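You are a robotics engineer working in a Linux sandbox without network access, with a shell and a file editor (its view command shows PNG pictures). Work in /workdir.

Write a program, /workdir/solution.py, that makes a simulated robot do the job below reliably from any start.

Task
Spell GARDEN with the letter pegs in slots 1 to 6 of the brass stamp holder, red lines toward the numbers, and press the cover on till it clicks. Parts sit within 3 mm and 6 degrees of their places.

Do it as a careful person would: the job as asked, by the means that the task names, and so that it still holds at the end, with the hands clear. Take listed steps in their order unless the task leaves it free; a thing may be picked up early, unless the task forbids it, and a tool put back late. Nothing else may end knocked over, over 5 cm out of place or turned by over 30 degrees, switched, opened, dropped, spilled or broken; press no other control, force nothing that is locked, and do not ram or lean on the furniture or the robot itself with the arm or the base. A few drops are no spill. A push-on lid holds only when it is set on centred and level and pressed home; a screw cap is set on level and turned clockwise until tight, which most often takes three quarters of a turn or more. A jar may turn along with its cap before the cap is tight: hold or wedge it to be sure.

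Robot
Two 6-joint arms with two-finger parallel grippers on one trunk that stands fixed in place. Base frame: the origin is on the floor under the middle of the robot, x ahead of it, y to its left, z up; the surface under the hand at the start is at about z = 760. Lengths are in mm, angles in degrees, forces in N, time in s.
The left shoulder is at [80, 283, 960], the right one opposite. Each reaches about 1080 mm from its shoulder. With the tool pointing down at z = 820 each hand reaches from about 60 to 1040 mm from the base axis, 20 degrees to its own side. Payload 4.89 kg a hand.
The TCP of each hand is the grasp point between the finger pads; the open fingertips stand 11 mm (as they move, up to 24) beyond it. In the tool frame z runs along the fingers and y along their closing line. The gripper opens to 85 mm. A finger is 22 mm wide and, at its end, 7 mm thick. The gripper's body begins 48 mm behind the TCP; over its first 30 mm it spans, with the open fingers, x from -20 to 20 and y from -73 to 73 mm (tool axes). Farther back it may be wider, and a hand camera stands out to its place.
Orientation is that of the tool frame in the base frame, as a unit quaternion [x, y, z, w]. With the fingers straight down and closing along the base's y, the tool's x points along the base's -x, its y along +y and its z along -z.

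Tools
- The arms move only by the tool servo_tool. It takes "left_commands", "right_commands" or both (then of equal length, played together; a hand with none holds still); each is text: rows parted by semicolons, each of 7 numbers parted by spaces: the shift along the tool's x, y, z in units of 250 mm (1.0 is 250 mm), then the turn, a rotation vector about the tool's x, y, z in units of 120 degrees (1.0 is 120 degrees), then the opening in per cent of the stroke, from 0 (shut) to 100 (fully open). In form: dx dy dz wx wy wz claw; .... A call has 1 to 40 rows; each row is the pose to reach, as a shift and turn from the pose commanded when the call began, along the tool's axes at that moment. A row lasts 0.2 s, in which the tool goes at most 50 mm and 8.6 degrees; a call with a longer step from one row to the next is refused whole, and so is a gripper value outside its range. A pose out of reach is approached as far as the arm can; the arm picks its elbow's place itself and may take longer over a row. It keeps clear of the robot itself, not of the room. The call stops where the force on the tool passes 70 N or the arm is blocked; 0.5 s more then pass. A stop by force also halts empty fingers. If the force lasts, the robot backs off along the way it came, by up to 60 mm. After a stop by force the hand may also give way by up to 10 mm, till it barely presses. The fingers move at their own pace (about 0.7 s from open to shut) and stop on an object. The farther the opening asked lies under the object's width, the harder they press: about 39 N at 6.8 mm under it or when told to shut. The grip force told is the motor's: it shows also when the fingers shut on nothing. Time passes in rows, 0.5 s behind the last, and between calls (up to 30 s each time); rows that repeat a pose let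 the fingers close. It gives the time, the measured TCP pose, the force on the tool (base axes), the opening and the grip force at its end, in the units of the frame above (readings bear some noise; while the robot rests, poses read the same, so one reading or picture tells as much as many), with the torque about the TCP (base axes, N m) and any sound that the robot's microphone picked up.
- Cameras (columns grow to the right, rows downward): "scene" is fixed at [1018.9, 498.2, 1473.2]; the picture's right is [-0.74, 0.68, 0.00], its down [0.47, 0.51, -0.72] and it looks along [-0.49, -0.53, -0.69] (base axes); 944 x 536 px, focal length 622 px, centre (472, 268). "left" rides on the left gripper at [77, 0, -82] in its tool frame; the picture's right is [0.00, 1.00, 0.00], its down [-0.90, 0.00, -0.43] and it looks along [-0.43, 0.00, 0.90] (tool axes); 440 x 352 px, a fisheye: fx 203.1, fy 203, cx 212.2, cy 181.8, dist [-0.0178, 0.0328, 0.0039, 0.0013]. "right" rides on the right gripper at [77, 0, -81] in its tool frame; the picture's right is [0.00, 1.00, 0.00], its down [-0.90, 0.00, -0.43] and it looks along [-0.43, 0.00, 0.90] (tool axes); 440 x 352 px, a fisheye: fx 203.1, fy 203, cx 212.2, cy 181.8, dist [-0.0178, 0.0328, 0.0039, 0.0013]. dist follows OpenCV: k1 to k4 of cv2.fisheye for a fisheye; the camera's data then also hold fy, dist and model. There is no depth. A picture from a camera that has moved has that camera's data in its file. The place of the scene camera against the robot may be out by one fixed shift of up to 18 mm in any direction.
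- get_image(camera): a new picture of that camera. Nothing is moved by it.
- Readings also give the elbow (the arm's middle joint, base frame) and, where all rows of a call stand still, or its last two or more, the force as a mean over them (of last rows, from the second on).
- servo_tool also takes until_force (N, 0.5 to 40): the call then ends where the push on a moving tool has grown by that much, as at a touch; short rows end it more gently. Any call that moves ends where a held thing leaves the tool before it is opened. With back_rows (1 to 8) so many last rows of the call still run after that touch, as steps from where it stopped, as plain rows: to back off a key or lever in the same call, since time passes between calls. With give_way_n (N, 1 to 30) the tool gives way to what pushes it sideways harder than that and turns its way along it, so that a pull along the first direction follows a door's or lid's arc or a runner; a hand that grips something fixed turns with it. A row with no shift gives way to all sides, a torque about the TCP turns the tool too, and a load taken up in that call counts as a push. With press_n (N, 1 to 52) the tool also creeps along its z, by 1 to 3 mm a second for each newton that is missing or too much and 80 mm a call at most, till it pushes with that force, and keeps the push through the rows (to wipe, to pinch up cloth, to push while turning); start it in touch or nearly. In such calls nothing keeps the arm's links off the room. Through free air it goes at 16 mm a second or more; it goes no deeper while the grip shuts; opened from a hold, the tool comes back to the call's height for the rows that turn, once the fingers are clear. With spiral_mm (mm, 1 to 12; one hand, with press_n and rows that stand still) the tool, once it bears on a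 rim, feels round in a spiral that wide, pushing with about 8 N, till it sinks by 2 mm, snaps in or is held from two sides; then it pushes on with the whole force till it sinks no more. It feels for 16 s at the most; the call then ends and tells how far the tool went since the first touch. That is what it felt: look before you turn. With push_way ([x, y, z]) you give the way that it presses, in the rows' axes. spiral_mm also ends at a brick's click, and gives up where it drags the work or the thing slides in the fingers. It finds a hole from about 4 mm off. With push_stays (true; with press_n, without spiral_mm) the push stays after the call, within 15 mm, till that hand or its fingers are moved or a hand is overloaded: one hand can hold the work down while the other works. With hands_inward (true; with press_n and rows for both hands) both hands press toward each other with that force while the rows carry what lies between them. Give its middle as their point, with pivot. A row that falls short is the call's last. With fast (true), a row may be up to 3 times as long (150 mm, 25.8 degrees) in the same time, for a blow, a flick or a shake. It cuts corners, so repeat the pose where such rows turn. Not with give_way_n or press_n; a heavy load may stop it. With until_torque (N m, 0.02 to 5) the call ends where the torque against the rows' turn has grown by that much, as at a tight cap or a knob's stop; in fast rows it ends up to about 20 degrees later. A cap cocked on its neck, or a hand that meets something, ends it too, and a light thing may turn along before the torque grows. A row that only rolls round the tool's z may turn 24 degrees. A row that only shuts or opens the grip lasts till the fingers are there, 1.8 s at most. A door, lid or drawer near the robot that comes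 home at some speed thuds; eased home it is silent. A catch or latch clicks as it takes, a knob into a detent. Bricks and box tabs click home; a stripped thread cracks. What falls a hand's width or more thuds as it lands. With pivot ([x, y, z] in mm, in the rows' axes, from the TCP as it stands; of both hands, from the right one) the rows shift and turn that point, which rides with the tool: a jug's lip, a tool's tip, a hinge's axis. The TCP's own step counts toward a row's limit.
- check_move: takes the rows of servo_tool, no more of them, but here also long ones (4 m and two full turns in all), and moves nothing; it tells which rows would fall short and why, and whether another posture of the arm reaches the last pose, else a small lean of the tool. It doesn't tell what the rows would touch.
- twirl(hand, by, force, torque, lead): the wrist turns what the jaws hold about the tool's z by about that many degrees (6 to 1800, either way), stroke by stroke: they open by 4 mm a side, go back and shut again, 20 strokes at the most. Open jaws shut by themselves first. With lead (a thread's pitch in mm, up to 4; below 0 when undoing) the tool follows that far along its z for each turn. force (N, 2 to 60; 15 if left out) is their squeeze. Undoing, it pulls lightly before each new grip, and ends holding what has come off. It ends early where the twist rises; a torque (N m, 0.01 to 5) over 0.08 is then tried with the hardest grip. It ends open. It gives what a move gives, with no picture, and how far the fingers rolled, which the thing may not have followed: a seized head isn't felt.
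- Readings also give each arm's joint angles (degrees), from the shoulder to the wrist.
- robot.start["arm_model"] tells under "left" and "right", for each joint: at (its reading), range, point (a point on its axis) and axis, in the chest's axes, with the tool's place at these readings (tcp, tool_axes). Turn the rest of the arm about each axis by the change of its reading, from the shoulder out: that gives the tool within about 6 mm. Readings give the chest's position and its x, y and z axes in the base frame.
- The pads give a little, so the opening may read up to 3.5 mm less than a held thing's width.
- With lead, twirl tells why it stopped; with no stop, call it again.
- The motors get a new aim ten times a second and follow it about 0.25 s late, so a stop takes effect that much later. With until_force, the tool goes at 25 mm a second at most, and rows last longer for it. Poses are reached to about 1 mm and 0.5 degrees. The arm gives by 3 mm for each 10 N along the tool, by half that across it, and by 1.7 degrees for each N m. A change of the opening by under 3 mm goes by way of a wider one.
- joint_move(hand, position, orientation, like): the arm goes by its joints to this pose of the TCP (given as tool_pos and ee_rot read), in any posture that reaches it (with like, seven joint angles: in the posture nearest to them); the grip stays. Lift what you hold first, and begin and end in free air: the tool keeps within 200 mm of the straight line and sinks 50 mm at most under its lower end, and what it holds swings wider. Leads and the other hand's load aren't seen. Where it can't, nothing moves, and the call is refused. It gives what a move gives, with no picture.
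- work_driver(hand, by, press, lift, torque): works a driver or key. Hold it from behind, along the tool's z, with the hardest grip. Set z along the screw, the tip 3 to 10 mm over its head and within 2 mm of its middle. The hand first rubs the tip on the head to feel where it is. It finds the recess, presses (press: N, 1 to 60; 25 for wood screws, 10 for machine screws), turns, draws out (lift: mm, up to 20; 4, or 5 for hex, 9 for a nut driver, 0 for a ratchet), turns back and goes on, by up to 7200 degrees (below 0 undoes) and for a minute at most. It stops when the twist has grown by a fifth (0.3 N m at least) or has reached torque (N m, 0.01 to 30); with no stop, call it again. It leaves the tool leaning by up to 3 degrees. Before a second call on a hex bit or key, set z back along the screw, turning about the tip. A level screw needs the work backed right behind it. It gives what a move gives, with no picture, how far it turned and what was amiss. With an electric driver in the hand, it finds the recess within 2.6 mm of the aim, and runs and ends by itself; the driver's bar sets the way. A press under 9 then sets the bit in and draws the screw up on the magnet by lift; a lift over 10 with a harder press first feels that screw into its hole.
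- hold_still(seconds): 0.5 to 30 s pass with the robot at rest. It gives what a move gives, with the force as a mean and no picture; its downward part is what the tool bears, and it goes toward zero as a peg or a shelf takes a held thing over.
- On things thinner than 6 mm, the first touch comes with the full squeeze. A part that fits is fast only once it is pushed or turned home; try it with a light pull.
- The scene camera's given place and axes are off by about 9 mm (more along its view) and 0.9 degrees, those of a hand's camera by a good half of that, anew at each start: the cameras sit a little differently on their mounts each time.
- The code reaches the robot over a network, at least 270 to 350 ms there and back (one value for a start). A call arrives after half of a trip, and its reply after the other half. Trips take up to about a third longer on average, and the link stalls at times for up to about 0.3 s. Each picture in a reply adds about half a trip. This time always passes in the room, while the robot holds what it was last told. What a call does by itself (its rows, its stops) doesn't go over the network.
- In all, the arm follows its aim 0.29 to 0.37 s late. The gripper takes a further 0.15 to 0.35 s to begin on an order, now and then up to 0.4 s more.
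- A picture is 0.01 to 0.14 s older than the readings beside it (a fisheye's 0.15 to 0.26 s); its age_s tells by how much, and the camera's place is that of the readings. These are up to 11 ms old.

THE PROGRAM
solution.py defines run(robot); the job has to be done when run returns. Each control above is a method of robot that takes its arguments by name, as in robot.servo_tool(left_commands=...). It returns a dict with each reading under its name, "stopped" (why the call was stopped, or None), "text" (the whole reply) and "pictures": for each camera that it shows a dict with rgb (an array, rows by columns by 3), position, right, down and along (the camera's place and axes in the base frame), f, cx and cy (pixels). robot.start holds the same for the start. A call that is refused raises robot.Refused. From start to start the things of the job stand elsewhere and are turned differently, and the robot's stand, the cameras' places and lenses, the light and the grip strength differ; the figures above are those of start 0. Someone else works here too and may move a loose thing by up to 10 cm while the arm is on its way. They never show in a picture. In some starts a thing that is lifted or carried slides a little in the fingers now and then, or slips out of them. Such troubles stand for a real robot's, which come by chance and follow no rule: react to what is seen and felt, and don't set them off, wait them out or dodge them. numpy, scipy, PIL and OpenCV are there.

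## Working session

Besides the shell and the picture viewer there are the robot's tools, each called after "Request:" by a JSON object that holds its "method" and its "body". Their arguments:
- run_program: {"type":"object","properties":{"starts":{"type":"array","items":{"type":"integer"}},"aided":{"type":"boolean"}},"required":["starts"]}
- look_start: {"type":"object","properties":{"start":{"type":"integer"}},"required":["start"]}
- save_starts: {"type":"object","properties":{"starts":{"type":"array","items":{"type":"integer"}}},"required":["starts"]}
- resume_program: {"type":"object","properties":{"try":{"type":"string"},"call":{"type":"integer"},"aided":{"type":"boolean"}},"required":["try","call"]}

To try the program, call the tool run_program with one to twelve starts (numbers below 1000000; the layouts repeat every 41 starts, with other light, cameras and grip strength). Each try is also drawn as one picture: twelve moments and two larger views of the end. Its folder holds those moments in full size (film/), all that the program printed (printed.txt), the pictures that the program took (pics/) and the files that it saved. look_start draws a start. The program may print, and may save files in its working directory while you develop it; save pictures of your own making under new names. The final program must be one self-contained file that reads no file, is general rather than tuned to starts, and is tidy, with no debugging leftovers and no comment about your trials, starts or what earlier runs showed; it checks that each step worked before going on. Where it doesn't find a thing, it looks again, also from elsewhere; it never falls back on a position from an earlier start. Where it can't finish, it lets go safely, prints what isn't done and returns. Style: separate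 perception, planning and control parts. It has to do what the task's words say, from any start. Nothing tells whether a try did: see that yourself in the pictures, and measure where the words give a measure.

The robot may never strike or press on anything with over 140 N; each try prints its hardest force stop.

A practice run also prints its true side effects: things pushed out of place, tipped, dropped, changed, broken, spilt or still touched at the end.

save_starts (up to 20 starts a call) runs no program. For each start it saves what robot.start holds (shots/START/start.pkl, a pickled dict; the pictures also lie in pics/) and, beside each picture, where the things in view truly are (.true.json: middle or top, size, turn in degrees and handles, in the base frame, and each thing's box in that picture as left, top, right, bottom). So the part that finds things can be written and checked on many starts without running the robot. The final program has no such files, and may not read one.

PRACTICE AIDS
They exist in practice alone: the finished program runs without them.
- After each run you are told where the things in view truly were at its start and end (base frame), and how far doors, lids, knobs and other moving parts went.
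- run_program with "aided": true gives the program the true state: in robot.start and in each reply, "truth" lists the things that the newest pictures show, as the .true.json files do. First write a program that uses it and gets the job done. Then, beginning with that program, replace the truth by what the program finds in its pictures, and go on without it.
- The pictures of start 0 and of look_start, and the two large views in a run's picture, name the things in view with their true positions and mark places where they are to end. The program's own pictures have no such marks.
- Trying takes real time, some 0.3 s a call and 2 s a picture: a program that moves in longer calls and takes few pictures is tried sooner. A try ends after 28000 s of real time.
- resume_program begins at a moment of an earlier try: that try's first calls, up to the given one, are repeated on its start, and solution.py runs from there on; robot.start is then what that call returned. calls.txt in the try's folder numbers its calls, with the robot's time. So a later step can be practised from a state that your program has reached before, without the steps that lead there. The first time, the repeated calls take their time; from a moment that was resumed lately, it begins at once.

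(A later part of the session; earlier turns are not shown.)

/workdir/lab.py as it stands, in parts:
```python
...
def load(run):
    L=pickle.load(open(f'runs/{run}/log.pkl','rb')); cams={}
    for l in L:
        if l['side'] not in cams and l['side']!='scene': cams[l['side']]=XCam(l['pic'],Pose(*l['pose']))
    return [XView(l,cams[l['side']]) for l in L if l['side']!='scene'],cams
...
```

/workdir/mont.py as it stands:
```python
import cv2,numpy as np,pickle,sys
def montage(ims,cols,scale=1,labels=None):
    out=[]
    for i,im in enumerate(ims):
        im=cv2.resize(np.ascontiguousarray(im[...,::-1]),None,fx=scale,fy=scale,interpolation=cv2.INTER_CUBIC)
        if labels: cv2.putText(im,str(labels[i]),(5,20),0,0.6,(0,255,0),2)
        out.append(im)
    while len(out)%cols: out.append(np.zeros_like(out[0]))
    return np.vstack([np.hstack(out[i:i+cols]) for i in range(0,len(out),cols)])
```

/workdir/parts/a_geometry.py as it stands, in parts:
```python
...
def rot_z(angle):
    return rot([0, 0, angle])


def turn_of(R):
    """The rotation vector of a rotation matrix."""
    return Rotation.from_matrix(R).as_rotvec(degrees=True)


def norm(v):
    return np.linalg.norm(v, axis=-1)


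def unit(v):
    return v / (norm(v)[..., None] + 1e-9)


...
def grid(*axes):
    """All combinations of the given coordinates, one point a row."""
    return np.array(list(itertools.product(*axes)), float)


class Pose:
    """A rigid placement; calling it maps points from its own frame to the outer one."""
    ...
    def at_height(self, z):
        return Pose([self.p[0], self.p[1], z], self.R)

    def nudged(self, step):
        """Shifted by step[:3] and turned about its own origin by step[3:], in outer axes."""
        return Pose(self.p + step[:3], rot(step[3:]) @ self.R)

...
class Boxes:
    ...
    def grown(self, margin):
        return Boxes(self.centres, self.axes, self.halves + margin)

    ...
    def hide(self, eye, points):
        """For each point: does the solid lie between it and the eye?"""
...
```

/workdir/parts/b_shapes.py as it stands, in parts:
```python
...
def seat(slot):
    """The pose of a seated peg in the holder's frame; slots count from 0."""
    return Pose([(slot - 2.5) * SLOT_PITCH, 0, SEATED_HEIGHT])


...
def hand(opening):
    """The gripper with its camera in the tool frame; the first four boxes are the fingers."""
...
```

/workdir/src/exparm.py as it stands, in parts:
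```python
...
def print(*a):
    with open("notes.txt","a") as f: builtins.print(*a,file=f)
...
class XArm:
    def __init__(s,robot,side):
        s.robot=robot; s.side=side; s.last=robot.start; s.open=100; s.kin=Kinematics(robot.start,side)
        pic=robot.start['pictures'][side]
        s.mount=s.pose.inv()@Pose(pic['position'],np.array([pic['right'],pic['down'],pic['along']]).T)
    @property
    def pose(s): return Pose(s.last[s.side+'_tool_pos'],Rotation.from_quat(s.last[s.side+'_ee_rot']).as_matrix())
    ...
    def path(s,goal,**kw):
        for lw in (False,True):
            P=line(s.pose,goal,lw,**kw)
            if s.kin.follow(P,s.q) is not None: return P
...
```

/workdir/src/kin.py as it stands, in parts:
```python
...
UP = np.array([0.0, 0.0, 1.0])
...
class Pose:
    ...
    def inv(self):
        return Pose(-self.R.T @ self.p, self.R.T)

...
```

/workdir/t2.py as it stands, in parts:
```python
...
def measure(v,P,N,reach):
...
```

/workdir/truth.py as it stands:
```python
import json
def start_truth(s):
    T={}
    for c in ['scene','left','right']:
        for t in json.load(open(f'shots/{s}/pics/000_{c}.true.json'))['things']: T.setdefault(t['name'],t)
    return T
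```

View /workdir/tmp/a.png

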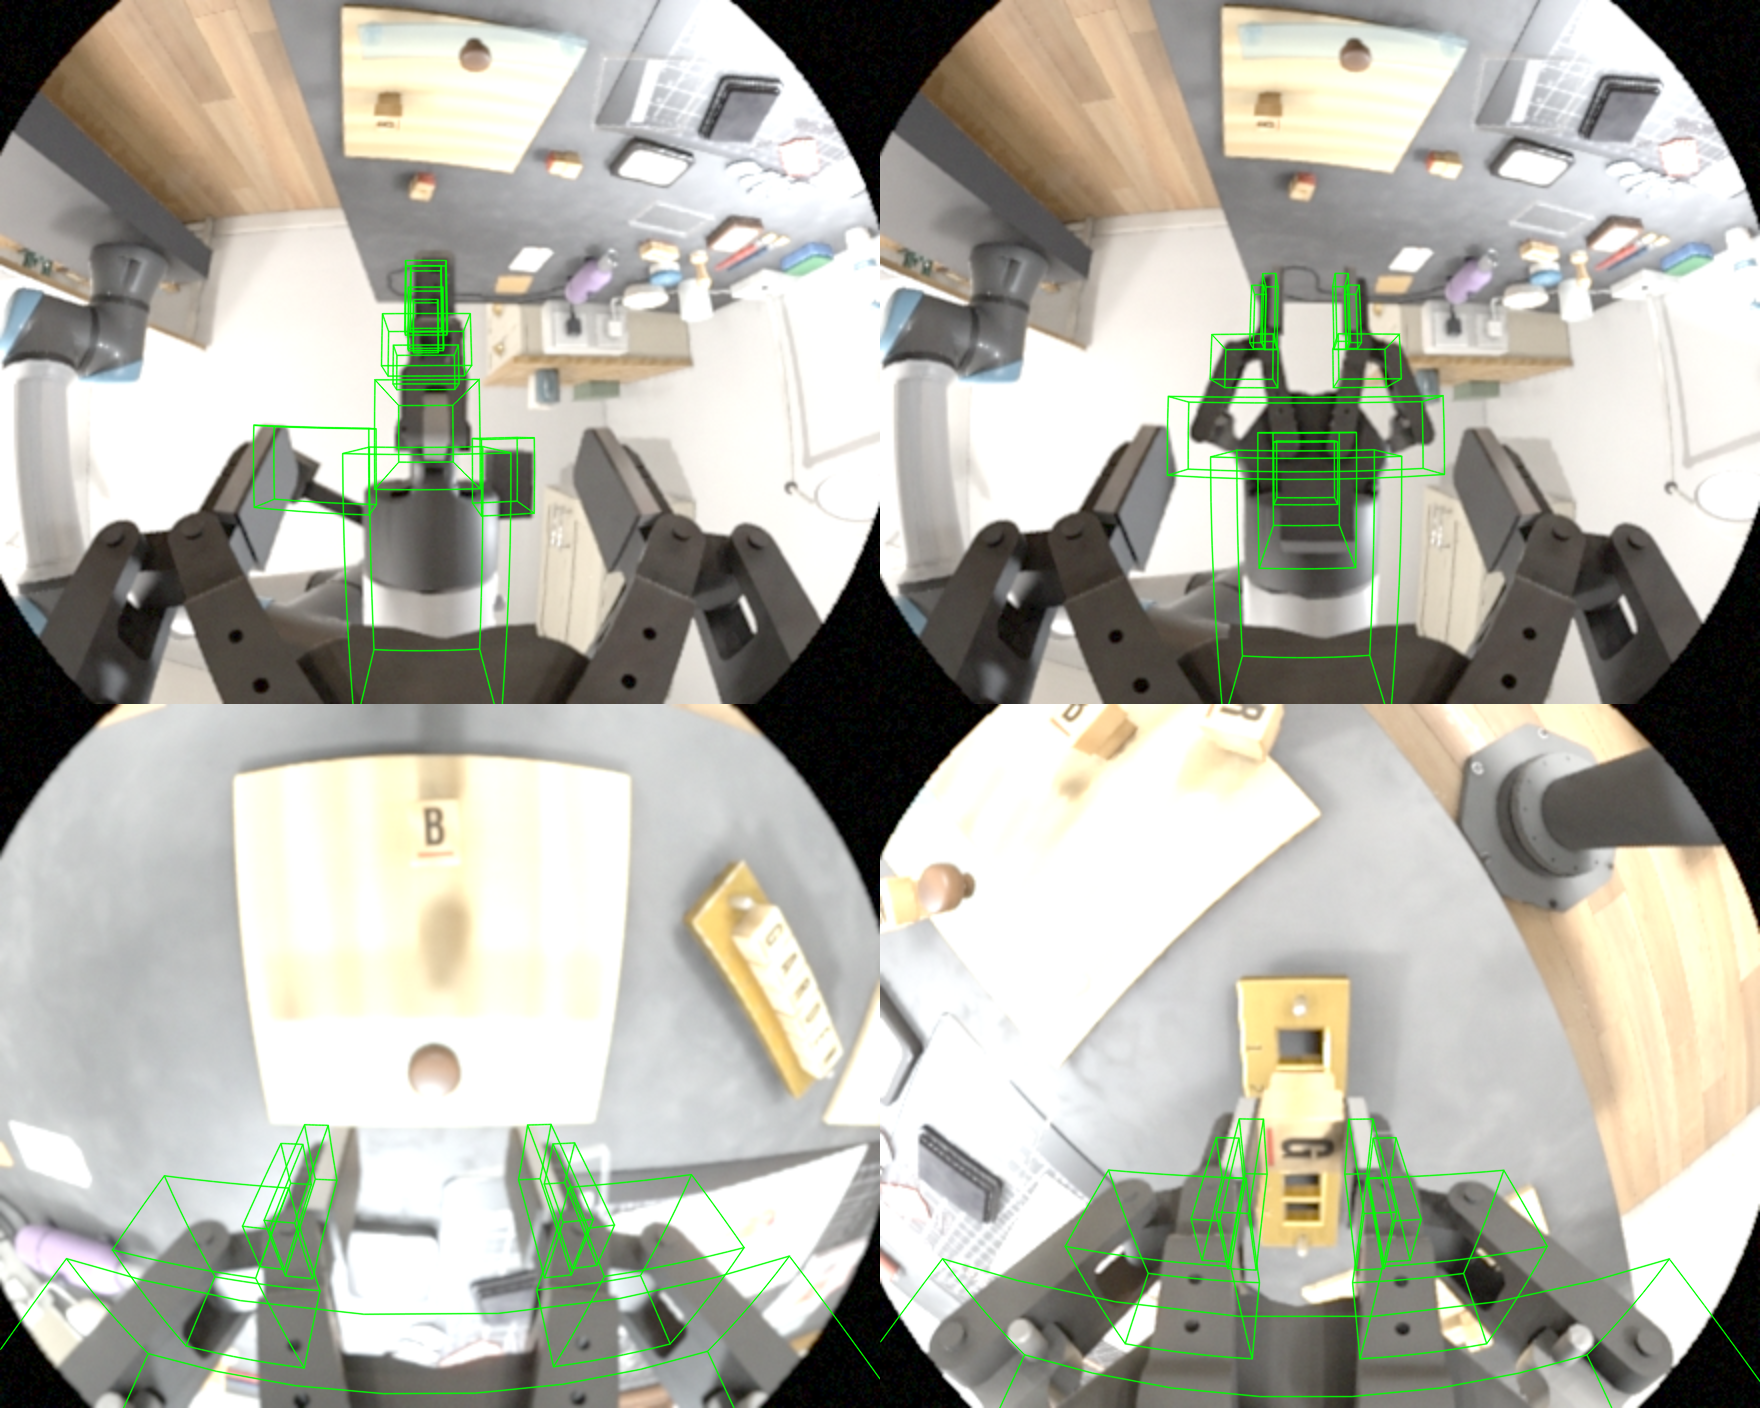

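```bash
cd /workdir && cat > parts/c_views.py <<'E'


# ======================================================================================
# Perception: pictures and the fitting of shapes to them
# ======================================================================================

class Camera:
    """A hand's fisheye camera; mount is its pose in the tool frame."""

    FIELD = 60.0

    def __init__(self, picture, tool):
        axes = np.array([picture["right"], picture["down"], picture["along"]]).T
        self.given_mount = tool.inv() @ Pose(picture["position"], Rotation.from_matrix(axes).as_matrix())
        self.mount = self.given_mount
        self.focal = np.array([picture["f"], picture["fy"]], np.float32)
        self.centre = np.array([picture["cx"], picture["cy"]], np.float32)
        self.dist = np.array(picture["dist"], np.float32)
        rows, columns = picture["rgb"].shape[:2]
        self.rays = self.directions(grid(range(rows), range(columns))[:, ::-1]).reshape(rows, columns, 3)

    def spread(self, angle):
        k, square = self.dist, angle * angle
        return angle * (1 + square * (k[0] + square * (k[1] + square * (k[2] + square * k[3]))))

    def pixels(self, points):
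        radius = np.sqrt(points[..., 0] ** 2 + points[..., 1] ** 2) + 1e-6
        scale = self.spread(np.arctan2(radius, points[..., 2])) / radius
        return points[..., :2] * scale[..., None] * self.focal + self.centre

    def directions(self, pixels):
        flat = (pixels - self.centre) / self.focal
        angles = np.linspace(0, np.pi / 2, 400)
        angle = np.interp(norm(flat), self.spread(angles), angles)[..., None]
        return np.concatenate([unit(flat) * np.sin(angle), np.cos(angle)], -1)


def sample(image, pixels):
    """The image's values at these (column, row) places; zero outside it."""
    places = pixels.reshape(-1, 2).astype(np.float32)
    padded = np.resize(places, (len(places) // 512 + 1, 512, 2))
    values = cv2.remap(image, padded, None, cv2.INTER_LINEAR).reshape((-1,) + image.shape[2:])
    return values[:len(places)].reshape(pixels.shape[:-1] + image.shape[2:])


def blurred(image, sigma):
    return cv2.GaussianBlur(image, (0, 0), sigma)


def ramp(value, low, high):
    """0 at low, 1 at high, level beyond them."""
    return np.clip((value - low) / (high - low), 0, 1)


def tint(rgb, weights):
    """A mix of the colour channels, as a share of the brightness."""
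    return rgb @ np.float32(weights) / (rgb.max(-1) + 30)


REDNESS, WARMTH, YELLOWNESS, BLUENESS = (1, -2, 1), (1, 0, -1), (0, 1, -1), (-1, 0.6, 0.4)


class View:
    """A picture from a hand, with the tool's pose and opening at that time."""

    def __init__(self, rgb, camera, tool, opening):
        self.camera, self.tool, self.opening = camera, tool, opening
        self.rgb = self.balanced(rgb.astype(np.float32))

    @staticmethod
    def balanced(rgb):
        """Take out the colour cast: the table and the gripper are grey."""
        greyish = (np.ptp(rgb, axis=2) < 0.25 * rgb.max(2)) & (rgb.max(2) > 30) & (rgb.max(2) < 170)
        if greyish.sum() < 500:
            return rgb
        return rgb / np.median(rgb[greyish] / rgb[greyish].mean(1, keepdims=True), axis=0)

    @property
    def eye(self):
        return self.tool @ self.camera.mount

    def project(self, points, mount=None):
        eye = self.eye if mount is None else self.tool @ mount
        return self.camera.pixels((points - eye.p.astype(points.dtype)) @ eye.R.astype(points.dtype))

    def ray(self, pixel):
        return self.eye.R @ self.camera.directions(np.asarray(pixel, float))

    def meet(self, pixel, z):
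        """Where the pixel's ray comes to this height."""
        ray = self.ray(pixel)
        return self.eye.p + ray * (z - self.eye.p[2]) / min(ray[2], -0.05)

    @cached_property
    def open_field(self):
        """1 where the picture shows the room, 0 where it shows the hand or the lens's rim."""
        rays, mount = self.camera.rays[::2, ::2], self.camera.mount
        solid = hand(round(self.opening))[:7].grown(0.5)
        hidden = solid.hide(mount.p, mount(300 * rays.reshape(-1, 3))).reshape(rays.shape[:2])
        field = (~hidden & (rays[..., 2] > np.cos(np.radians(Camera.FIELD)))).astype(np.float32)
        field[[0, -1]] = field[:, [0, -1]] = 0
        return cv2.resize(field, self.rgb.shape[1::-1])

    def shows(self, points, screens=NOTHING):
        return (sample(self.open_field, self.project(points)) > 0.9) & ~screens.hide(self.eye.p, points)

    def from_above(self, image, centre, size, step):
        """The image laid onto a level square about centre; rows run along x, columns along y."""
        ticks = np.arange(-size / 2, size / 2, step, dtype=np.float32)
        points = np.dstack(np.meshgrid(ticks, ticks, [np.float32(0)], indexing="ij")) + np.float32(centre)
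        pixels = self.project(points)
        return sample(image, pixels), sample(self.open_field, pixels) > 0.9, points


class Outline:
    """Points on a thing's edges, and the rule by which an edge shows in a picture.

    Each point has a tangent and the normals of the two faces that meet there. contrast
    rates the step between the colours just inside and just outside the edge.
    """

    def __init__(self, edges, spacing, contrast, rim_only=False, solid=NOTHING):
        rows = []
        for a, b, one, two in np.array(edges, float):
            count = max(2, round(norm(b - a) / spacing))
            rows += [(a + (b - a) * (i + 1) / (count + 1), unit(b - a), one, two) for i in range(count)]
        self.points, self.tangents, self.one, self.two = np.array(rows).transpose(1, 0, 2)
        self.contrast, self.rim_only, self.solid = contrast, rim_only, solid.grown(-0.3)

    def marks(self, view, pose, reach, screens=NOTHING):
        """Look across each visible edge point for the edge, up to reach pixels away."""
        eye = pose.inv()(view.eye.p)
        one, two = (np.sum((eye - self.points) * normal, 1) > 0 for normal in (self.one, self.two))
        seen = (one ^ two if self.rim_only else one | two) & ~self.solid.hide(eye, self.points)
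        seen &= view.shows(pose(self.points), screens)
        points, tangents = self.points[seen], self.tangents[seen]
        outward = np.where(one[:, None], self.two, self.one)[seen]
        pixels = view.project(pose(points))
        along = view.project(pose(points + tangents)) - pixels
        across = unit(along[:, ::-1] * [1, -1])
        across *= np.sign(np.sum(across * (view.project(pose(points + outward)) - pixels), 1))[:, None]
        steps = np.arange(-reach - 1.75, reach + 1.76, 0.25)
        places = pixels[:, None] + steps[:, None] * across[:, None]
        colours = np.mean([sample(view.rgb, places + k * along[:, None]) for k in (-1.5, 0, 1.5)], 0)
        rating, steps = self.contrast(colours[:, :-6], colours[:, 6:]), steps[3:-3]
        best = (rating * (1 - 0.5 * (steps / (reach + 1)) ** 2)).argmax(1)
        peak = rating[np.arange(len(best)), best]
        weight = np.clip(rating - 0.7 * peak[:, None], 0, None) * (np.abs(steps - steps[best, None]) < 1.3)
        offset = weight @ steps / (weight.sum(1) + 1e-6)
        found = (peak > 4) & (np.abs(steps[best]) <= reach)
        return Marks(view, points, pixels + offset[:, None] * across, across, found * ramp(peak, 0, 20))


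@dataclass
class Marks:
    """Edge points of a shape and the pixels at which a view shows them."""
    view: View
    points: np.ndarray
    pixels: np.ndarray
    across: np.ndarray
    weight: np.ndarray

    def misses(self, pose, mount=None):
        return np.sum((self.view.project(pose(self.points), mount) - self.pixels) * self.across, 1)

    def __call__(self, pose, mount=None):
        return self.misses(pose, mount) * self.weight / 0.5

    def hits(self, pose):
        return (self.weight > 0) & (np.abs(self.misses(pose)) < 1.0)


def box_edges(solid):
    """The edges of upright boxes, each as (start, end, normal, normal)."""
    edges = []
    for centre, half in zip(solid.centres, solid.halves):
        for k, (s, t) in itertools.product(range(3), grid((-1, 1), (-1, 1))):
            along, one, two = np.roll(np.eye(3), k, 0) * [[1], [s], [t]]
            middle = centre + (one + two) * half
            edges.append((middle - along * half, middle + along * half, one, two))
    return edges


def settle(residuals, spread):
    """The step that best zeroes the residuals, where spread is the step's likely size."""
    def total(x):
        robust = residuals(x * spread)
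        return np.r_[np.sign(robust) * np.sqrt(np.log1p(robust ** 2)), x]
    start = np.zeros(len(spread))
    return least_squares(total, start, jac=lambda x: jacobian(total, x), method="lm", xtol=1e-3, ftol=1e-4).x * spread


def jacobian(function, x, step=0.02):
    here = function(x)
    return np.transpose([(function(x + step * way) - here) / step for way in np.eye(len(x))])


def fit(pose, spread, reaches, measure):
    """Move a pose to agree with what measure(pose, reach) finds, in ever narrower bands."""
    spread, fitted = np.array(spread, float), pose
    for reach in reaches:
        terms = measure(fitted, reach)
        start = fitted
        step = settle(lambda s: np.concatenate([term(start.nudged(s)) for term in terms] + [np.zeros(0)]), spread)
        fitted = start.nudged(step)
    return fitted


def agreement(outline, views, pose, screens=NOTHING):
    """The share of the visible edge points that lie on edges in the pictures."""
    hits = np.concatenate([outline.marks(view, pose, 2.0, screens).hits(pose) for view in views])
    return hits.sum() / max(len(hits), 20)


def best_match(layers, seen, points, patterns, count=1):
    """The level poses at which patterns (functions of a thing's own x and y) suit the layers best."""
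    step = points[1, 0, 0] - points[0, 0, 0]
    ticks = np.arange(-104, 104.1, step)
    x, y = np.meshgrid(ticks, ticks, indexing="ij")
    scores = []
    for yaw in np.radians(np.arange(0, 180, 3)):
        u, v = x * np.cos(yaw) + y * np.sin(yaw), y * np.cos(yaw) - x * np.sin(yaw)
        scores.append(sum(cv2.filter2D(np.float32(layer * seen), -1, np.float32(pattern(u, v)),
                                       borderType=cv2.BORDER_CONSTANT) for layer, pattern in zip(layers, patterns)))
    turn, row, column = np.unravel_index(np.argmax(scores), np.shape(scores))
    return Pose(points[row, column], rot_z(3 * turn)), scores[turn][row, column]


def patch(inside, outside):
    """A pattern that averages over one region and takes off the average over another."""
    return inside / inside.sum() - outside / outside.sum()


def within(u, v, half_u, half_v):
    return (np.abs(u) < half_u) & (np.abs(v) < half_v)
E
cat > dev.py <<'E'
"""offline helpers: load the parts, load logs"""
import sys,pickle,glob,json,time,os
from mont import montage
from truth import start_truth
SRC=''.join(open(f).read() for f in sorted(glob.glob('/workdir/parts/[a-y]_*.py')))
open('/workdir/tmp/allparts.py','w').write(SRC)
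sys.path.insert(0,'/workdir/tmp')
from allparts import *
np.set_printoptions(precision=2,suppress=True,linewidth=170)
def u8(a): return np.clip(a,0,255).astype(np.uint8)
def load_old(run):
    L=pickle.load(open(f'runs/{run}/log.pkl','rb')); cams={}; V=[]
    for l in L:
        if l['side']=='scene': continue
        if l['side'] not in cams: cams[l['side']]=Camera(l['pic'],Pose(*l['pose']))
        v=View(l['pic']['rgb'],cams[l['side']],Pose(*l['pose']),min(85,l.get('width',85))); v.tag=l['tag']; v.side=l['side']; v.truth=l.get('truth'); V.append(v)
    return V,cams
E12=[(i,j) for i in range(8) for j in range(i) if bin(i^j).count('1')==1]
def crop(v,p,half,k):
    c=np.round(v.project(np.array(p,float))).astype(int); org=c-half
    M=np.array([[k,0,-org[0]*k+(k-1)/2],[0,k,-org[1]*k+(k-1)/2]],float)
    return cv2.warpAffine(u8(v.rgb),M,(int(2*half*k),int(2*half*k)),flags=cv2.INTER_CUBIC),org
def whole(v,k=1): return cv2.resize(u8(v.rgb),None,fx=k,fy=k,interpolation=cv2.INTER_CUBIC)
def dots(im,uv,k,org=(0,0),col=(0,255,0),r=1):
    for q in uv: cv2.circle(im,tuple((((q-org+.5)*k-.5)*16).astype(int)),r*16,col,-1,cv2.LINE_AA,4)
def draw(im,v,B,k,org=(0,0),col=(0,255,0)):
    for c in B.corners:
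        for i,j in E12:
            uv=v.project(c[i]+np.linspace(0,1,8)[:,None]*(c[j]-c[i]))
            cv2.polylines(im,[(((uv-org+.5)*k-.5)*16).astype(np.int32)],False,col,1,cv2.LINE_AA,4)
E
cat > t6.py <<'E'
from dev import *
V,cams=load_old('005_start0'); print([(v.tag,v.side) for v in V])
M=pickle.load(open('tmp/mounts.pkl','rb'))
for side in cams: cams[side].mount=Pose(*M[0,side])
T=start_truth(0)
ims=[]
for i,c in [(2,'a'),(3,'a'),(4,'a'),(13,'a'),(12,'a'),(9,'r'),(6,'r'),(4,'g'),(9,'b'),(13,'s'),(12,'e'),(6,'n')]:
    ims.append(crop(V[i],T[f'letter {c} peg']['centre'],40,6)[0])
cv2.imwrite('tmp/a.png',montage(ims,4,1))
E
python t6.py
```

```text
[('h300', 'right'), ('h200', 'right'), ('h160', 'right'), ('h150', 'right'), ('h130', 'right'), ('c200', 'right'), ('c160', 'right'), ('n170', 'right'), ('r200', 'right'), ('r150', 'right'), ('t300', 'left'), ('t200', 'left'), ('t160', 'left'), ('a170', 'left')]
```

View /workdir/tmp/a.png

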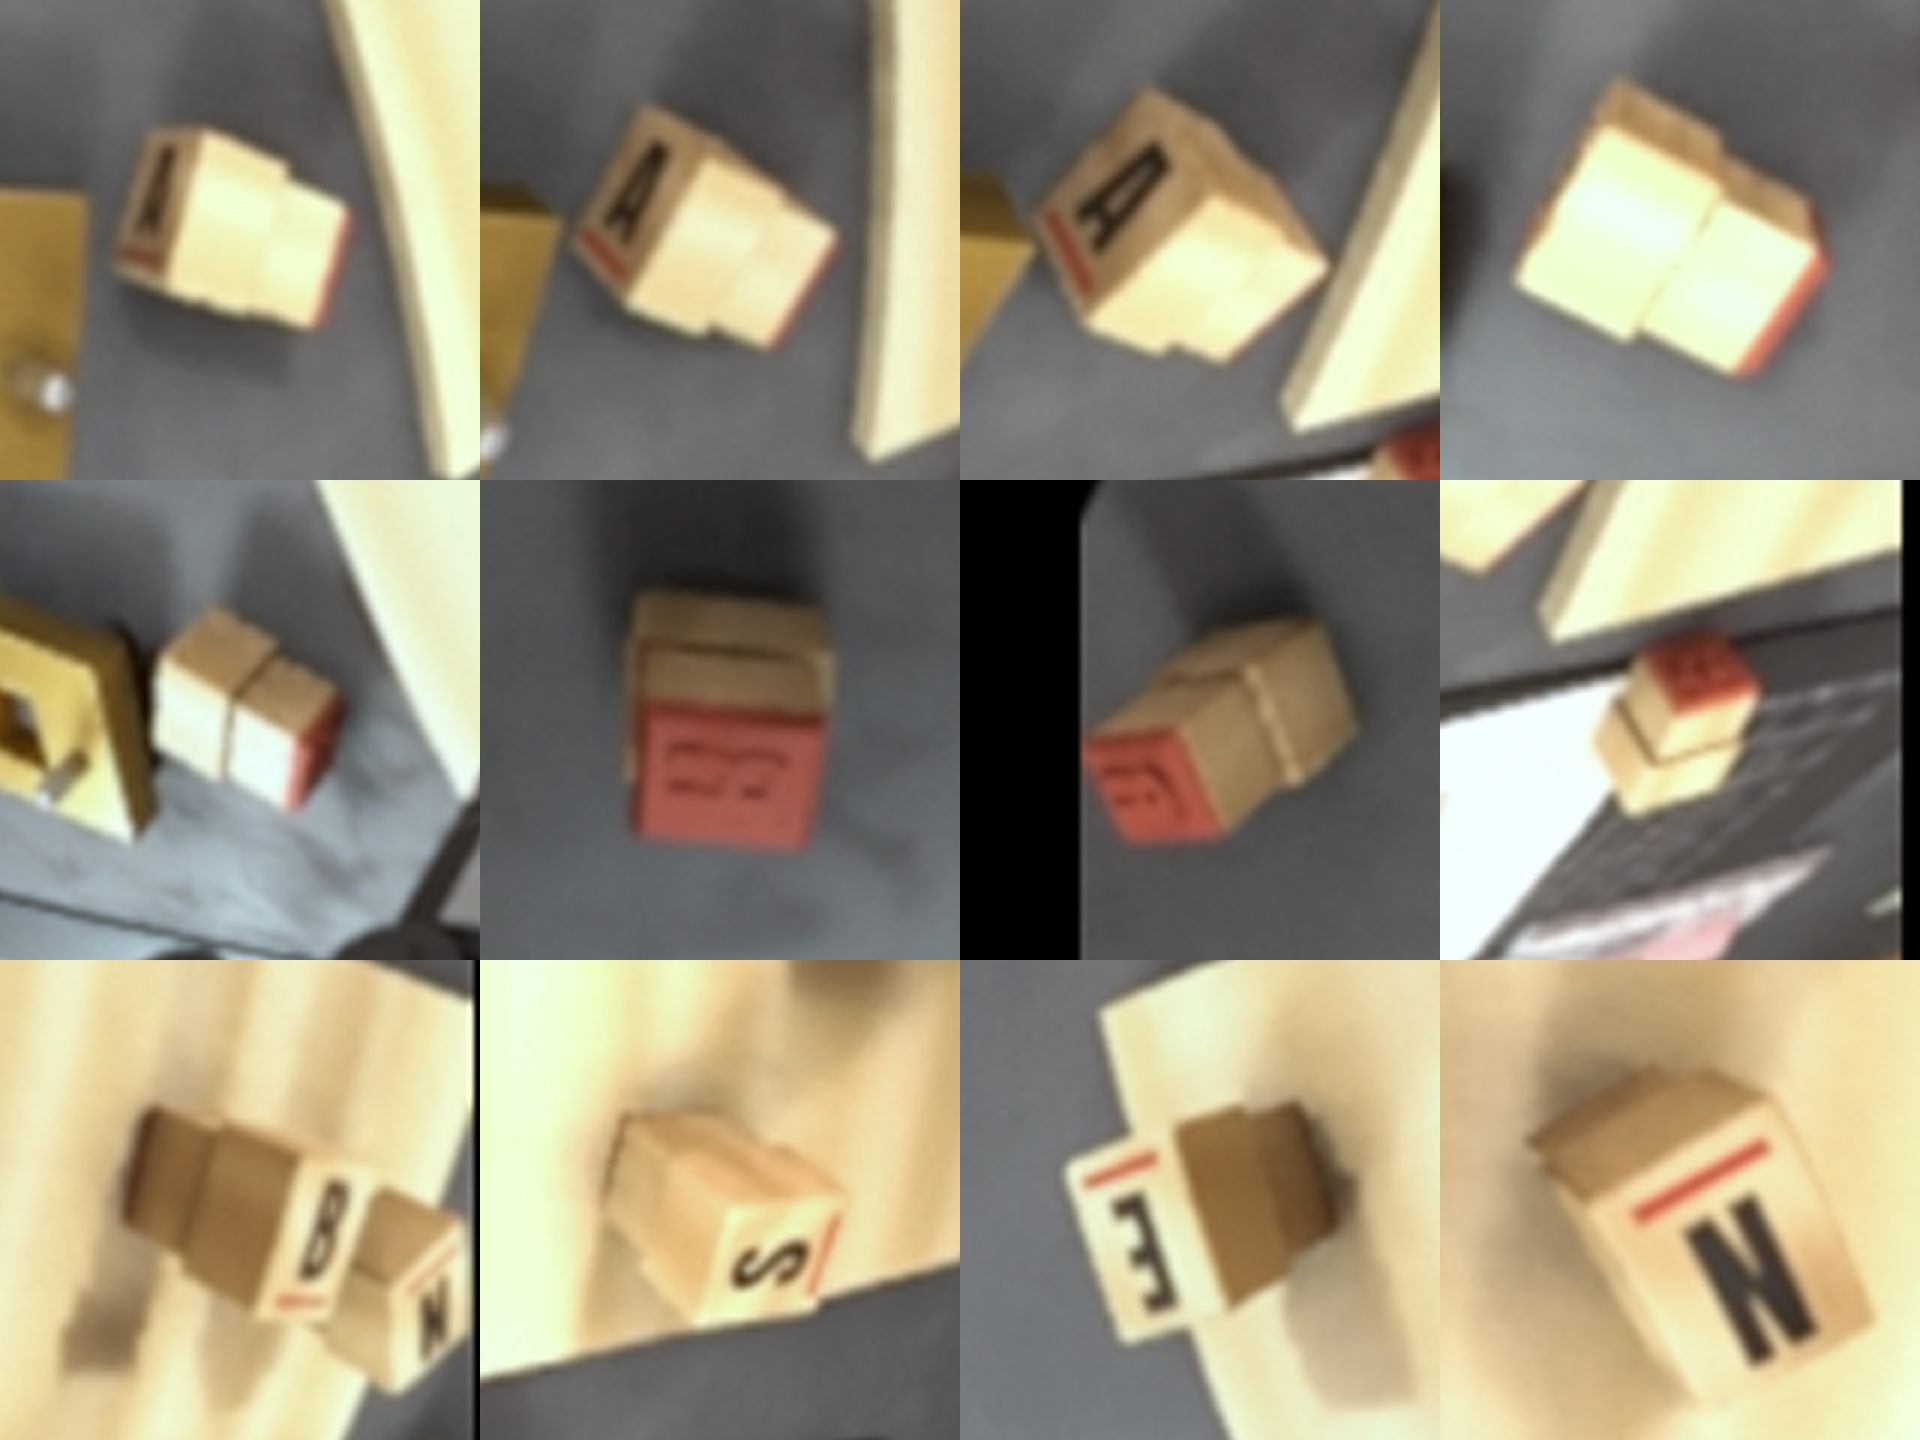

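```bash
cd /workdir && python - <<'E'
s=open('parts/c_views.py').read()
s=s.replace("""        return rgb / np.median(rgb[greyish] / rgb[greyish].mean(1, keepdims=True), axis=0)
""","""        cast = np.median(rgb[greyish] / rgb[greyish].mean(1, keepdims=True), axis=0)
        return np.minimum(rgb * (cast.max() / cast), 255)
""")
open('parts/c_views.py','w').write(s)
E
cat > parts/d_holder.py <<'E'


# ======================================================================================
# Perception: the holder, the cameras' mounts, the cover, the bare table
# ======================================================================================

def top_face_edges(x0, x1, y0, y1, z, hole=False):
    """The four sides of a level rectangle, facing out of a face or into a hole."""
    corners = np.array([(x0, y0, z), (x1, y0, z), (x1, y1, z), (x0, y1, z)], float)
    outward = np.array([(0, -1, 0), (1, 0, 0), (0, 1, 0), (-1, 0, 0)]) * (-1 if hole else 1)
    return [(corners[i], corners[(i + 1) % 4], UP, outward[i]) for i in range(4)]


def brighter_inside(inner, outer):
    return (inner - outer) @ np.float32([0.5, 0.5, 0])


SLOT_HALF, SLOT_LIP = (9.6, 11.6), -1.0
SLOT_PLACES = [seat(slot).p[0] for slot in range(len(WORD))]


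@lru_cache(maxsize=None)
def holder_outline(filled):
    edges = top_face_edges(-88, 88, -28, 22, 0)
    for slot, x in enumerate(SLOT_PLACES):
        if slot not in filled:
            edges += top_face_edges(x - SLOT_HALF[0], x + SLOT_HALF[0], -SLOT_HALF[1], SLOT_HALF[1], SLOT_LIP, True)
    return Outline(edges, 5.0, brighter_inside, solid=sum((PEG.at(seat(slot))[:1] for slot in filled), NOTHING))


def spot_holder(view, table, filled=()):
    """A rough pose of the holder's body in one view, up to a half turn, and how well it suits."""
    centre = view.meet((view.camera.centre[0], 130), table + HOLDER_HEIGHT)
    rgb, seen, points = view.from_above(blurred(view.rgb, 0.8), centre, 520, 2.5)
    brass = ramp(tint(rgb, YELLOWNESS), 0.1, 0.5)
    light = ramp(rgb[..., 0] / (blurred(rgb[..., 0], 8) + 10), 0.4, 1.2)

    def body(u, v):
        return patch(within(u, v, 88, 25), within(u, v, 98, 35) & ~within(u, v, 90, 27))

    def slots(u, v):
        return patch(within(u, v, 88, 25) & ~within(u, v, 67, 16), within(u, v, 65, 9)) * (not filled)

    return best_match([brass, light - 0.75], seen, points, [body, slots])


def holder_fits(view, body, filled=(), screens=NOTHING):
    """The holder's pose fitted from its rough body, for each of the two ways round."""
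    outline = holder_outline(filled)
    return [fit(body @ Pose(R=rot_z(turn)) @ Pose([0, 3, 0]), [5, 5, 0, 0, 0, 3], (6, 3, 2),
                lambda pose, reach: [outline.marks(view, pose, reach, screens)]) for turn in (0, 180)]


def calibrate(camera, views, starts, table):
    """Set the camera's mount from views of the resting holder; starts are its poses per view.

    Gives the holder's pose and the share of its edge points that then agree.
    """
    outline, holder = holder_outline(()), starts[-1]
    spread = np.array([5, 5, 6, 0.6, 0.6, 0.6, 20, 20, 1.5, 0, 0, 5])
    level = holder.at_height(table + HOLDER_HEIGHT)
    for reach in (3, 3, 2, 2):
        marks = [outline.marks(view, start, reach) for view, start in zip(views, starts)]
        step = settle(lambda s: np.concatenate([m(level.nudged(s[6:]), camera.given_mount.nudged(s[:6]))
                                                for m in marks]), spread)
        camera.mount, holder = camera.given_mount.nudged(step[:6]), level.nudged(step[6:])
        starts = [holder] * len(views)
    return holder, min(agreement(outline, [view], holder) for view in views)
E
cat > t7.py <<'E'
from dev import *
M=pickle.load(open('tmp/mounts.pkl','rb')); out={}
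for s in [0,13,22,36]:
    V,cams=load_old(f'006_start{s}'); T=start_truth(s)['stamp holder']
    print('start',s,T['centre'],T['yaw'])
    for side in cams:
        for v in V:
            if v.side!=side: continue
            t=time.time(); b,sc=spot_holder(v,760); t1=time.time()
            if sc<.3: continue
            F=holder_fits(v,b); v.F=F; v.A=[agreement(holder_outline(()),[v],f) for f in F]
            print('  ',side,v.tag,b.p,round(b.yaw),'%.2f'%sc,[(round(f.yaw,1),round(float(a),2)) for f,a in zip(F,v.A)],'%.2f %.2f'%(t1-t,time.time()-t1))
        W=[v for v in V if v.side==side and v.tag[0]=='h']
        t=time.time()
        H,ag=calibrate(cams[side],W,[v.F[np.argmax(v.A)] for v in W],760)
        m=cams[side].mount; o=Pose(*M[s,side]); out[s,side]=m.p,m.R
        print(side,'H',(H@Pose([0,-3,0])).p,round(H.yaw,2),ag,'mount',m.p,'vs old',m.p-o.p,turn_of(m.R@o.R.T),'%.2f'%(time.time()-t))
pickle.dump(out,open('tmp/mounts2.pkl','wb'))
E
python t7.py | sed 's/np.float64//g'
```

```text
start 0 [720.0, -21.0, 777.0] -105.0
   right s500,-450 [ 552.72 -258.62  780.  ] 87 0.39 [((87.1), 0.15), ((-92.9), 0.19)] 0.29 0.02
   right s690,-450 [ 858.34 -259.92  780.  ] 78 0.41 [((79.0), 0.31), ((-102.6), 0.29)] 0.26 0.05
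   right s690,-300 [702.49 -95.99 780.  ] 72 0.49 [((74.8), 0.42), ((-105.3), 0.53)] 0.26 0.03
   right s500,-300 [694.16 -96.3  780.  ] 72 0.46 [((74.9), 0.46), ((-104.9), 0.57)] 0.27 0.03
   right s500,-150 [ 552.64 -237.91  780.  ] 87 0.43 [((87.3), 0.16), ((-92.7), 0.2)] 0.27 0.02
   right s690,-150 [720.45 -25.35 780.  ] 75 1.04 [((74.8), 0.54), ((-105.2), 0.7)] 0.27 0.03
   right s690,0 [719.17 -20.69 780.  ] 75 1.17 [((74.8), 0.52), ((-105.2), 0.72)] 0.27 0.03
   right s500,0 [712.92 -22.38 780.  ] 75 0.73 [((75.1), 0.54), ((-104.9), 0.81)] 0.27 0.03
   right h0,0 [719.37 -18.7  780.  ] 75 1.10 [((74.8), 0.31), ((-105.2), 0.42)] 0.27 0.03
   right h0,25 [719.46 -19.06 780.  ] 75 1.12 [((74.7), 0.41), ((-105.2), 0.51)] 0.26 0.06
   right h0,-20 [717.8  -22.22 780.  ] 75 0.95 [((74.9), 0.39), ((-105.2), 0.55)] 0.27 0.02
   right h-80,0 [722.34 -15.82 780.  ] 75 1.12 [((74.5), 0.36), ((-104.9), 0.48)] 0.27 0.04
   right h80,0 [721.17 -22.96 780.  ] 75 1.05 [((74.6), 0.27), ((-105.4), 0.41)] 0.26 0.09
right H [719.92 -20.99 779.55] -104.89 0.803030303030303 mount [ 77.91   1.52 -87.2 ] vs old [ 0.06  2.99 -2.03] [0.85 0.19 0.17] 0.11
   left s500,600 [671.86 368.7  780.  ] 9 0.52 [((9.1), 0.27), ((-171.3), 0.24)] 0.26 0.04
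   left s690,600 [695.67 367.6  780.  ] 12 0.49 [((8.9), 0.23), ((-163.7), 0.25)] 0.26 0.05
   left s690,450 [657.64 351.82 780.  ] 9 0.43 [((8.6), 0.15), ((-171.4), 0.14)] 0.27 0.02
   left s500,450 [645.76 352.76 780.  ] 9 0.38 [((8.6), 0.17), ((-175.9), 0.12)] 0.26 0.03
   left s500,300 [647.08 341.84 780.  ] 9 0.39 [((8.7), 0.2), ((-171.6), 0.16)] 0.27 0.03
   left s690,300 [966.65 314.49 780.  ] 93 0.42 [((89.4), 0.42), ((-90.6), 0.25)] 0.29 0.04
   left s690,150 [720.14 -17.72 780.  ] 75 1.17 [((75.1), 0.64), ((-104.9), 0.91)] 0.29 0.05
   left s500,150 [788.22 233.53 780.  ] 81 0.46 [((80.6), 0.21), ((-101.2), 0.24)] 0.28 0.04
   left h0,0 [719.72 -21.4  780.  ] 75 1.17 [((75.0), 0.56), ((-104.9), 0.68)] 0.28 0.14
   left h0,-20 [716.81 -23.09 780.  ] 75 0.94 [((75.1), 0.51), ((-104.9), 0.72)] 0.28 0.04
   left h-80,0 [720.25 -18.68 780.  ] 75 1.18 [((75.0), 0.51), ((-105.0), 0.75)] 0.28 0.04
   left h80,0 [723.65 -20.96 780.  ] 75 1.11 [((75.0), 0.52), ((-105.0), 0.67)] 0.28 0.04
left H [720.05 -20.85 778.4 ] -105.3 0.9292929292929293 mount [ 75.85   2.47 -83.88] vs old [ 0.14  1.29 -1.37] [0.3  0.07 0.49] 0.13
start 13 [624.0, 72.0, 777.0] -28.0
   right s500,-450 [ 586.89 -267.93  780.  ] 0 0.33 [((3.0), 0.17), ((-176.9), 0.17)] 0.27 0.04
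   right s690,-450 [ 860.23 -214.65  780.  ] 177 0.48 [((174.8), 0.25), ((-4.1), 0.24)] 0.27 0.03
   right s690,-300 [ 881.71 -502.95  780.  ] 93 0.42 [((90.4), 0.18), ((-89.7), 0.18)] 0.27 0.03
   right s500,-300 [ 511.17 -151.95  780.  ] 93 0.38 [((93.5), 0.15), ((-86.5), 0.16)] 0.27 0.03
   right s500,-150 [622.97  77.45 780.  ] 153 0.86 [((153.0), 0.42), ((-27.0), 0.69)] 0.27 0.02
   right s690,-150 [665.08  54.55 780.  ] 153 0.63 [((153.0), 0.45), ((-27.5), 0.7)] 0.28 0.03
   right s690,0 [623.44  76.75 780.  ] 153 1.01 [((152.6), 0.65), ((-27.3), 0.91)] 0.27 0.04
   right s500,0 [626.7   77.35 780.  ] 153 1.17 [((153.0), 0.6), ((-27.2), 0.85)] 0.27 0.04
   right h0,0 [567.94  95.79 780.  ] 153 1.14 [((152.2), 0.32), ((-27.9), 0.62)] 0.27 0.13
   right h0,25 [567.54  96.61 780.  ] 153 1.13 [((152.3), 0.32), ((-27.6), 0.47)] 0.27 0.08
   right h0,-20 [567.15  95.69 780.  ] 153 1.14 [((152.1), 0.38), ((-27.9), 0.66)] 0.27 0.03
   right h-80,0 [567.04  94.64 780.  ] 153 1.13 [((152.4), 0.3), ((-27.7), 0.43)] 0.27 0.05
   right h80,0 [562.27  95.77 780.  ] 153 1.13 [((152.2), 0.33), ((-27.7), 0.53)] 0.27 0.07
right H [566.51  92.61 780.2 ] -28.5 0.8787878787878788 mount [ 75.79  -0.83 -76.12] vs old [-0.98  1.26 -1.  ] [0.3  0.38 0.41] 0.15
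   left s500,600 [598.07 426.88 780.  ] 3 0.48 [((4.3), 0.17), ((-175.8), 0.16)] 0.27 0.02
   left s690,600 [636.7  430.07 780.  ] 3 0.47 [((4.3), 0.13), ((-175.7), 0.15)] 0.27 0.04
   left s690,450 [652.4  426.17 780.  ] 3 0.43 [((3.9), 0.14), ((-176.1), 0.14)] 0.27 0.03
   left s500,450 [602.32 422.28 780.  ] 3 0.43 [((4.0), 0.15), ((-176.0), 0.14)] 0.27 0.02
   left s500,300 [559.63  87.81 780.  ] 153 0.95 [((154.5), 0.48), ((-28.4), 0.9)] 0.27 0.07
   left s690,300 [614.12  98.51 780.  ] 147 0.52 [((150.8), 0.25), ((-29.2), 0.24)] 0.27 0.03
   left s690,150 [767.32 177.21 780.  ] 93 0.44 [((96.9), 0.16), ((-90.8), 0.15)] 0.27 0.03
   left s500,150 [557.35  89.9  780.  ] 150 1.10 [((151.2), 0.69), ((-28.8), 0.93)] 0.27 0.04
   left h0,0 [563.86  89.2  780.  ] 150 1.10 [((150.9), 0.4), ((-29.1), 0.66)] 0.27 0.03
   left h0,25 [561.59  90.83 780.  ] 150 1.09 [((151.2), 0.28), ((-28.7), 0.42)] 0.27 0.06
   left h0,-20 [560.81  89.72 780.  ] 150 1.08 [((150.9), 0.65), ((-29.1), 0.92)] 0.27 0.02
   left h-80,0 [561.4  100.19 780.  ] 150 1.13 [((149.1), 0.27), ((-28.7), 0.58)] 0.27 0.03
   left h80,0 [570.58  87.57 780.  ] 150 1.14 [((151.1), 0.42), ((-28.6), 0.78)] 0.28 0.05
left H [566.79  93.23 779.53] -29.22 0.898989898989899 mount [ 73.32   3.91 -76.13] vs old [-0.03  0.63  0.12] [-0.06 -0.05  0.9 ] 0.16
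start 22 [675.0, -81.0, 777.0] 137.0
   right s500,-450 [ 561.1  -316.45  780.  ] 90 0.42 [((90.7), 0.18), ((-96.1), 0.1)] 0.27 0.03
   right s690,-450 [ 658.26 -405.77  780.  ] 0 0.41 [((0.2), 0.14), ((-179.8), 0.13)] 0.27 0.03
   right s690,-300 [668.72 -86.17 780.  ] 138 0.78 [((137.6), 1.0), ((-42.4), 0.7)] 0.27 0.02
   right s500,-300 [667.94 -89.27 780.  ] 138 0.73 [((137.8), 0.95), ((-44.3), 0.64)] 0.27 0.03
   right s500,-150 [666.75 -82.17 780.  ] 138 1.06 [((137.8), 1.0), ((-42.3), 0.75)] 0.27 0.03
   right s690,-150 [670.16 -83.07 780.  ] 138 1.14 [((137.8), 0.99), ((-42.3), 0.75)] 0.27 0.02
   right s690,0 [669.95 -81.97 780.  ] 138 1.19 [((137.9), 1.0), ((-42.1), 0.75)] 0.28 0.02
   right s500,0 [666.18 -81.67 780.  ] 135 0.70 [((137.9), 1.0), ((-42.1), 0.73)] 0.27 0.02
   right h0,0 [670.99 -82.79 780.  ] 138 1.11 [((137.8), 0.99), ((-42.2), 0.75)] 0.27 0.02
   right h0,25 [672.24 -81.37 780.  ] 138 1.16 [((137.9), 0.84), ((-42.1), 0.66)] 0.28 0.03
   right h0,-20 [667.95 -82.99 780.  ] 135 0.97 [((137.7), 0.98), ((-42.4), 0.74)] 0.27 0.02
   right h-80,0 [672.15 -76.3  780.  ] 138 1.22 [((138.1), 0.97), ((-42.0), 0.76)] 0.28 0.02
   right h80,0 [677.33 -85.16 780.  ] 138 1.17 [((138.1), 0.99), ((-41.9), 0.74)] 0.27 0.03
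right H [675.32 -80.76 779.75] 137.18 0.9417989417989417 mount [ 74.65   3.88 -79.47] vs old [1.17 1.79 0.77] [ 0.55 -0.48  0.15] 0.12
   left s500,600 [585.91 811.47 780.  ] 0 0.36 [((-0.5), 0.17), ((179.9), 0.26)] 0.27 0.03
   left s690,600 [654.98 813.67 780.  ] 0 0.33 [((-0.1), 0.16), ((179.5), 0.24)] 0.27 0.03
   left s690,450 [696.88 311.11 780.  ] 0 0.45 [((-0.0), 0.16), ((177.3), 0.14)] 0.27 0.04
   left s500,450 [686.47 246.1  780.  ] 141 0.39 [((139.1), 0.22), ((-41.2), 0.2)] 0.27 0.05
   left s500,300 [689.25 303.5  780.  ] 0 0.43 [((-0.0), 0.15), ((-179.9), 0.2)] 0.27 0.02
   left s690,300 [968.67 261.51 780.  ] 93 0.39 [((90.0), 0.32), ((-94.5), 0.42)] 0.27 0.04
   left s690,150 [675.88 -82.31 780.  ] 138 0.75 [((137.4), 0.99), ((-42.6), 0.7)] 0.27 0.03
   left s500,150 [672.29 -81.52 780.  ] 138 0.78 [((137.5), 0.97), ((-42.6), 0.69)] 0.28 0.03
   left h0,0 [677.17 -86.64 780.  ] 138 1.04 [((137.4), 0.99), ((-42.6), 0.73)] 0.29 0.02
   left h0,25 [674.71 -84.26 780.  ] 138 1.07 [((137.9), 0.9), ((-42.6), 0.72)] 0.28 0.04
   left h0,-20 [674.65 -85.46 780.  ] 135 0.95 [((137.4), 0.99), ((-42.6), 0.75)] 0.28 0.02
   left h-80,0 [672.71 -82.71 780.  ] 138 1.20 [((137.8), 0.9), ((-42.4), 0.69)] 0.29 0.02
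   left h80,0 [678.96 -80.28 780.  ] 138 1.12 [((137.6), 0.95), ((-42.4), 0.7)] 0.29 0.02
left H [675.18 -80.85 779.66] 137.46 0.9358288770053476 mount [ 79.54   4.83 -82.48] vs old [ 1.12  1.07 -0.62] [ 0.28 -0.28  0.14] 0.13
start 36 [630.0, 35.0, 777.0] -100.0
   right s500,-450 [ 527.01 -255.73  780.  ] 93 0.37 [((90.0), 0.13), ((-82.0), 0.12)] 0.29 0.04
   right s690,-450 [ 870.64 -264.73  780.  ] 177 0.47 [((175.0), 0.26), ((-5.1), 0.21)] 0.28 0.04
   right s690,-300 [ 783.18 -102.93  780.  ] 90 0.43 [((92.3), 0.22), ((-90.4), 0.27)] 0.28 0.06
   right s500,-300 [ 523.86 -232.61  780.  ] 90 0.40 [((89.9), 0.15), ((-90.1), 0.14)] 0.28 0.03
   right s500,-150 [640.58  32.   780.  ] 81 0.95 [((80.6), 0.47), ((-99.6), 0.78)] 0.28 0.04
   right s690,-150 [636.35  34.95 780.  ] 81 0.95 [((79.9), 0.45), ((-100.3), 0.86)] 0.28 0.02
   right s690,0 [635.09  33.06 780.  ] 81 1.22 [((80.0), 0.34), ((-100.1), 0.56)] 0.28 0.04
   right s500,0 [641.49  30.77 780.  ] 81 1.12 [((80.4), 0.36), ((-99.7), 0.58)] 0.28 0.03
   right h0,0 [640.22  30.73 780.  ] 81 1.14 [((80.3), 0.31), ((-99.6), 0.39)] 0.28 0.04
   right h0,25 [640.24  31.39 780.  ] 81 1.19 [((80.4), 0.33), ((-99.1), 0.4)] 0.27 0.04
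   right h0,-20 [639.33  28.68 780.  ] 81 0.93 [((83.5), 0.21), ((-99.6), 0.39)] 0.27 0.05
   right h-80,0 [630.91  31.8  780.  ] 81 1.19 [((80.1), 0.38), ((-99.9), 0.41)] 0.28 0.05
   right h80,0 [637.79  41.23 780.  ] 81 1.11 [((80.0), 0.27), ((-99.1), 0.31)] 0.28 0.02
right H [630.66  34.86 780.66] -99.53 0.9444444444444444 mount [ 81.74   4.28 -70.83] vs old [0.15 1.14 0.03] [ 0.47 -0.09 -0.2 ] 0.15
   left s500,600 [628.28 434.16 780.  ] 0 0.55 [((-0.1), 0.29), ((-174.0), 0.29)] 0.28 0.03
   left s690,600 [649.28 436.86 780.  ] 0 0.54 [((-0.0), 0.22), ((179.7), 0.17)] 0.29 0.02
   left s690,450 [655.52 431.17 780.  ] 0 0.51 [((-0.0), 0.19), ((179.8), 0.15)] 0.28 0.02
   left s500,450 [628.78 430.06 780.  ] 0 0.49 [((-0.1), 0.2), ((179.8), 0.14)] 0.28 0.02
   left s500,300 [633.59  84.96 780.  ] 84 0.49 [((81.1), 0.45), ((-99.5), 0.62)] 0.28 0.04
   left s690,300 [633.86  89.16 780.  ] 81 0.54 [((80.4), 0.46), ((-99.8), 0.62)] 0.28 0.04
   left s690,150 [626.12  33.56 780.  ] 81 1.17 [((80.0), 0.71), ((-100.1), 0.99)] 0.28 0.05
   left s500,150 [627.23  33.77 780.  ] 81 1.10 [((80.3), 0.69), ((-99.9), 0.99)] 0.27 0.06
   left h0,0 [626.79  33.61 780.  ] 81 1.22 [((80.0), 0.53), ((-100.1), 0.81)] 0.26 0.03
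   left h0,25 [626.61  32.79 780.  ] 81 1.21 [((80.9), 0.29), ((-100.1), 0.43)] 0.27 0.03
   left h0,-20 [625.08  33.12 780.  ] 81 1.08 [((79.9), 0.7), ((-100.2), 0.97)] 0.27 0.02
   left h-80,0 [629.31  39.93 780.  ] 81 1.21 [((80.0), 0.42), ((-100.2), 0.71)] 0.27 0.03
   left h80,0 [632.47  30.83 780.  ] 81 1.19 [((80.0), 0.4), ((-100.1), 0.74)] 0.27 0.03
left H [630.7   34.93 779.84] -100.14 0.9494949494949495 mount [ 70.98   1.72 -78.51] vs old [0.16 2.5  2.75] [ 0.76 -0.34  0.31] 0.12
```

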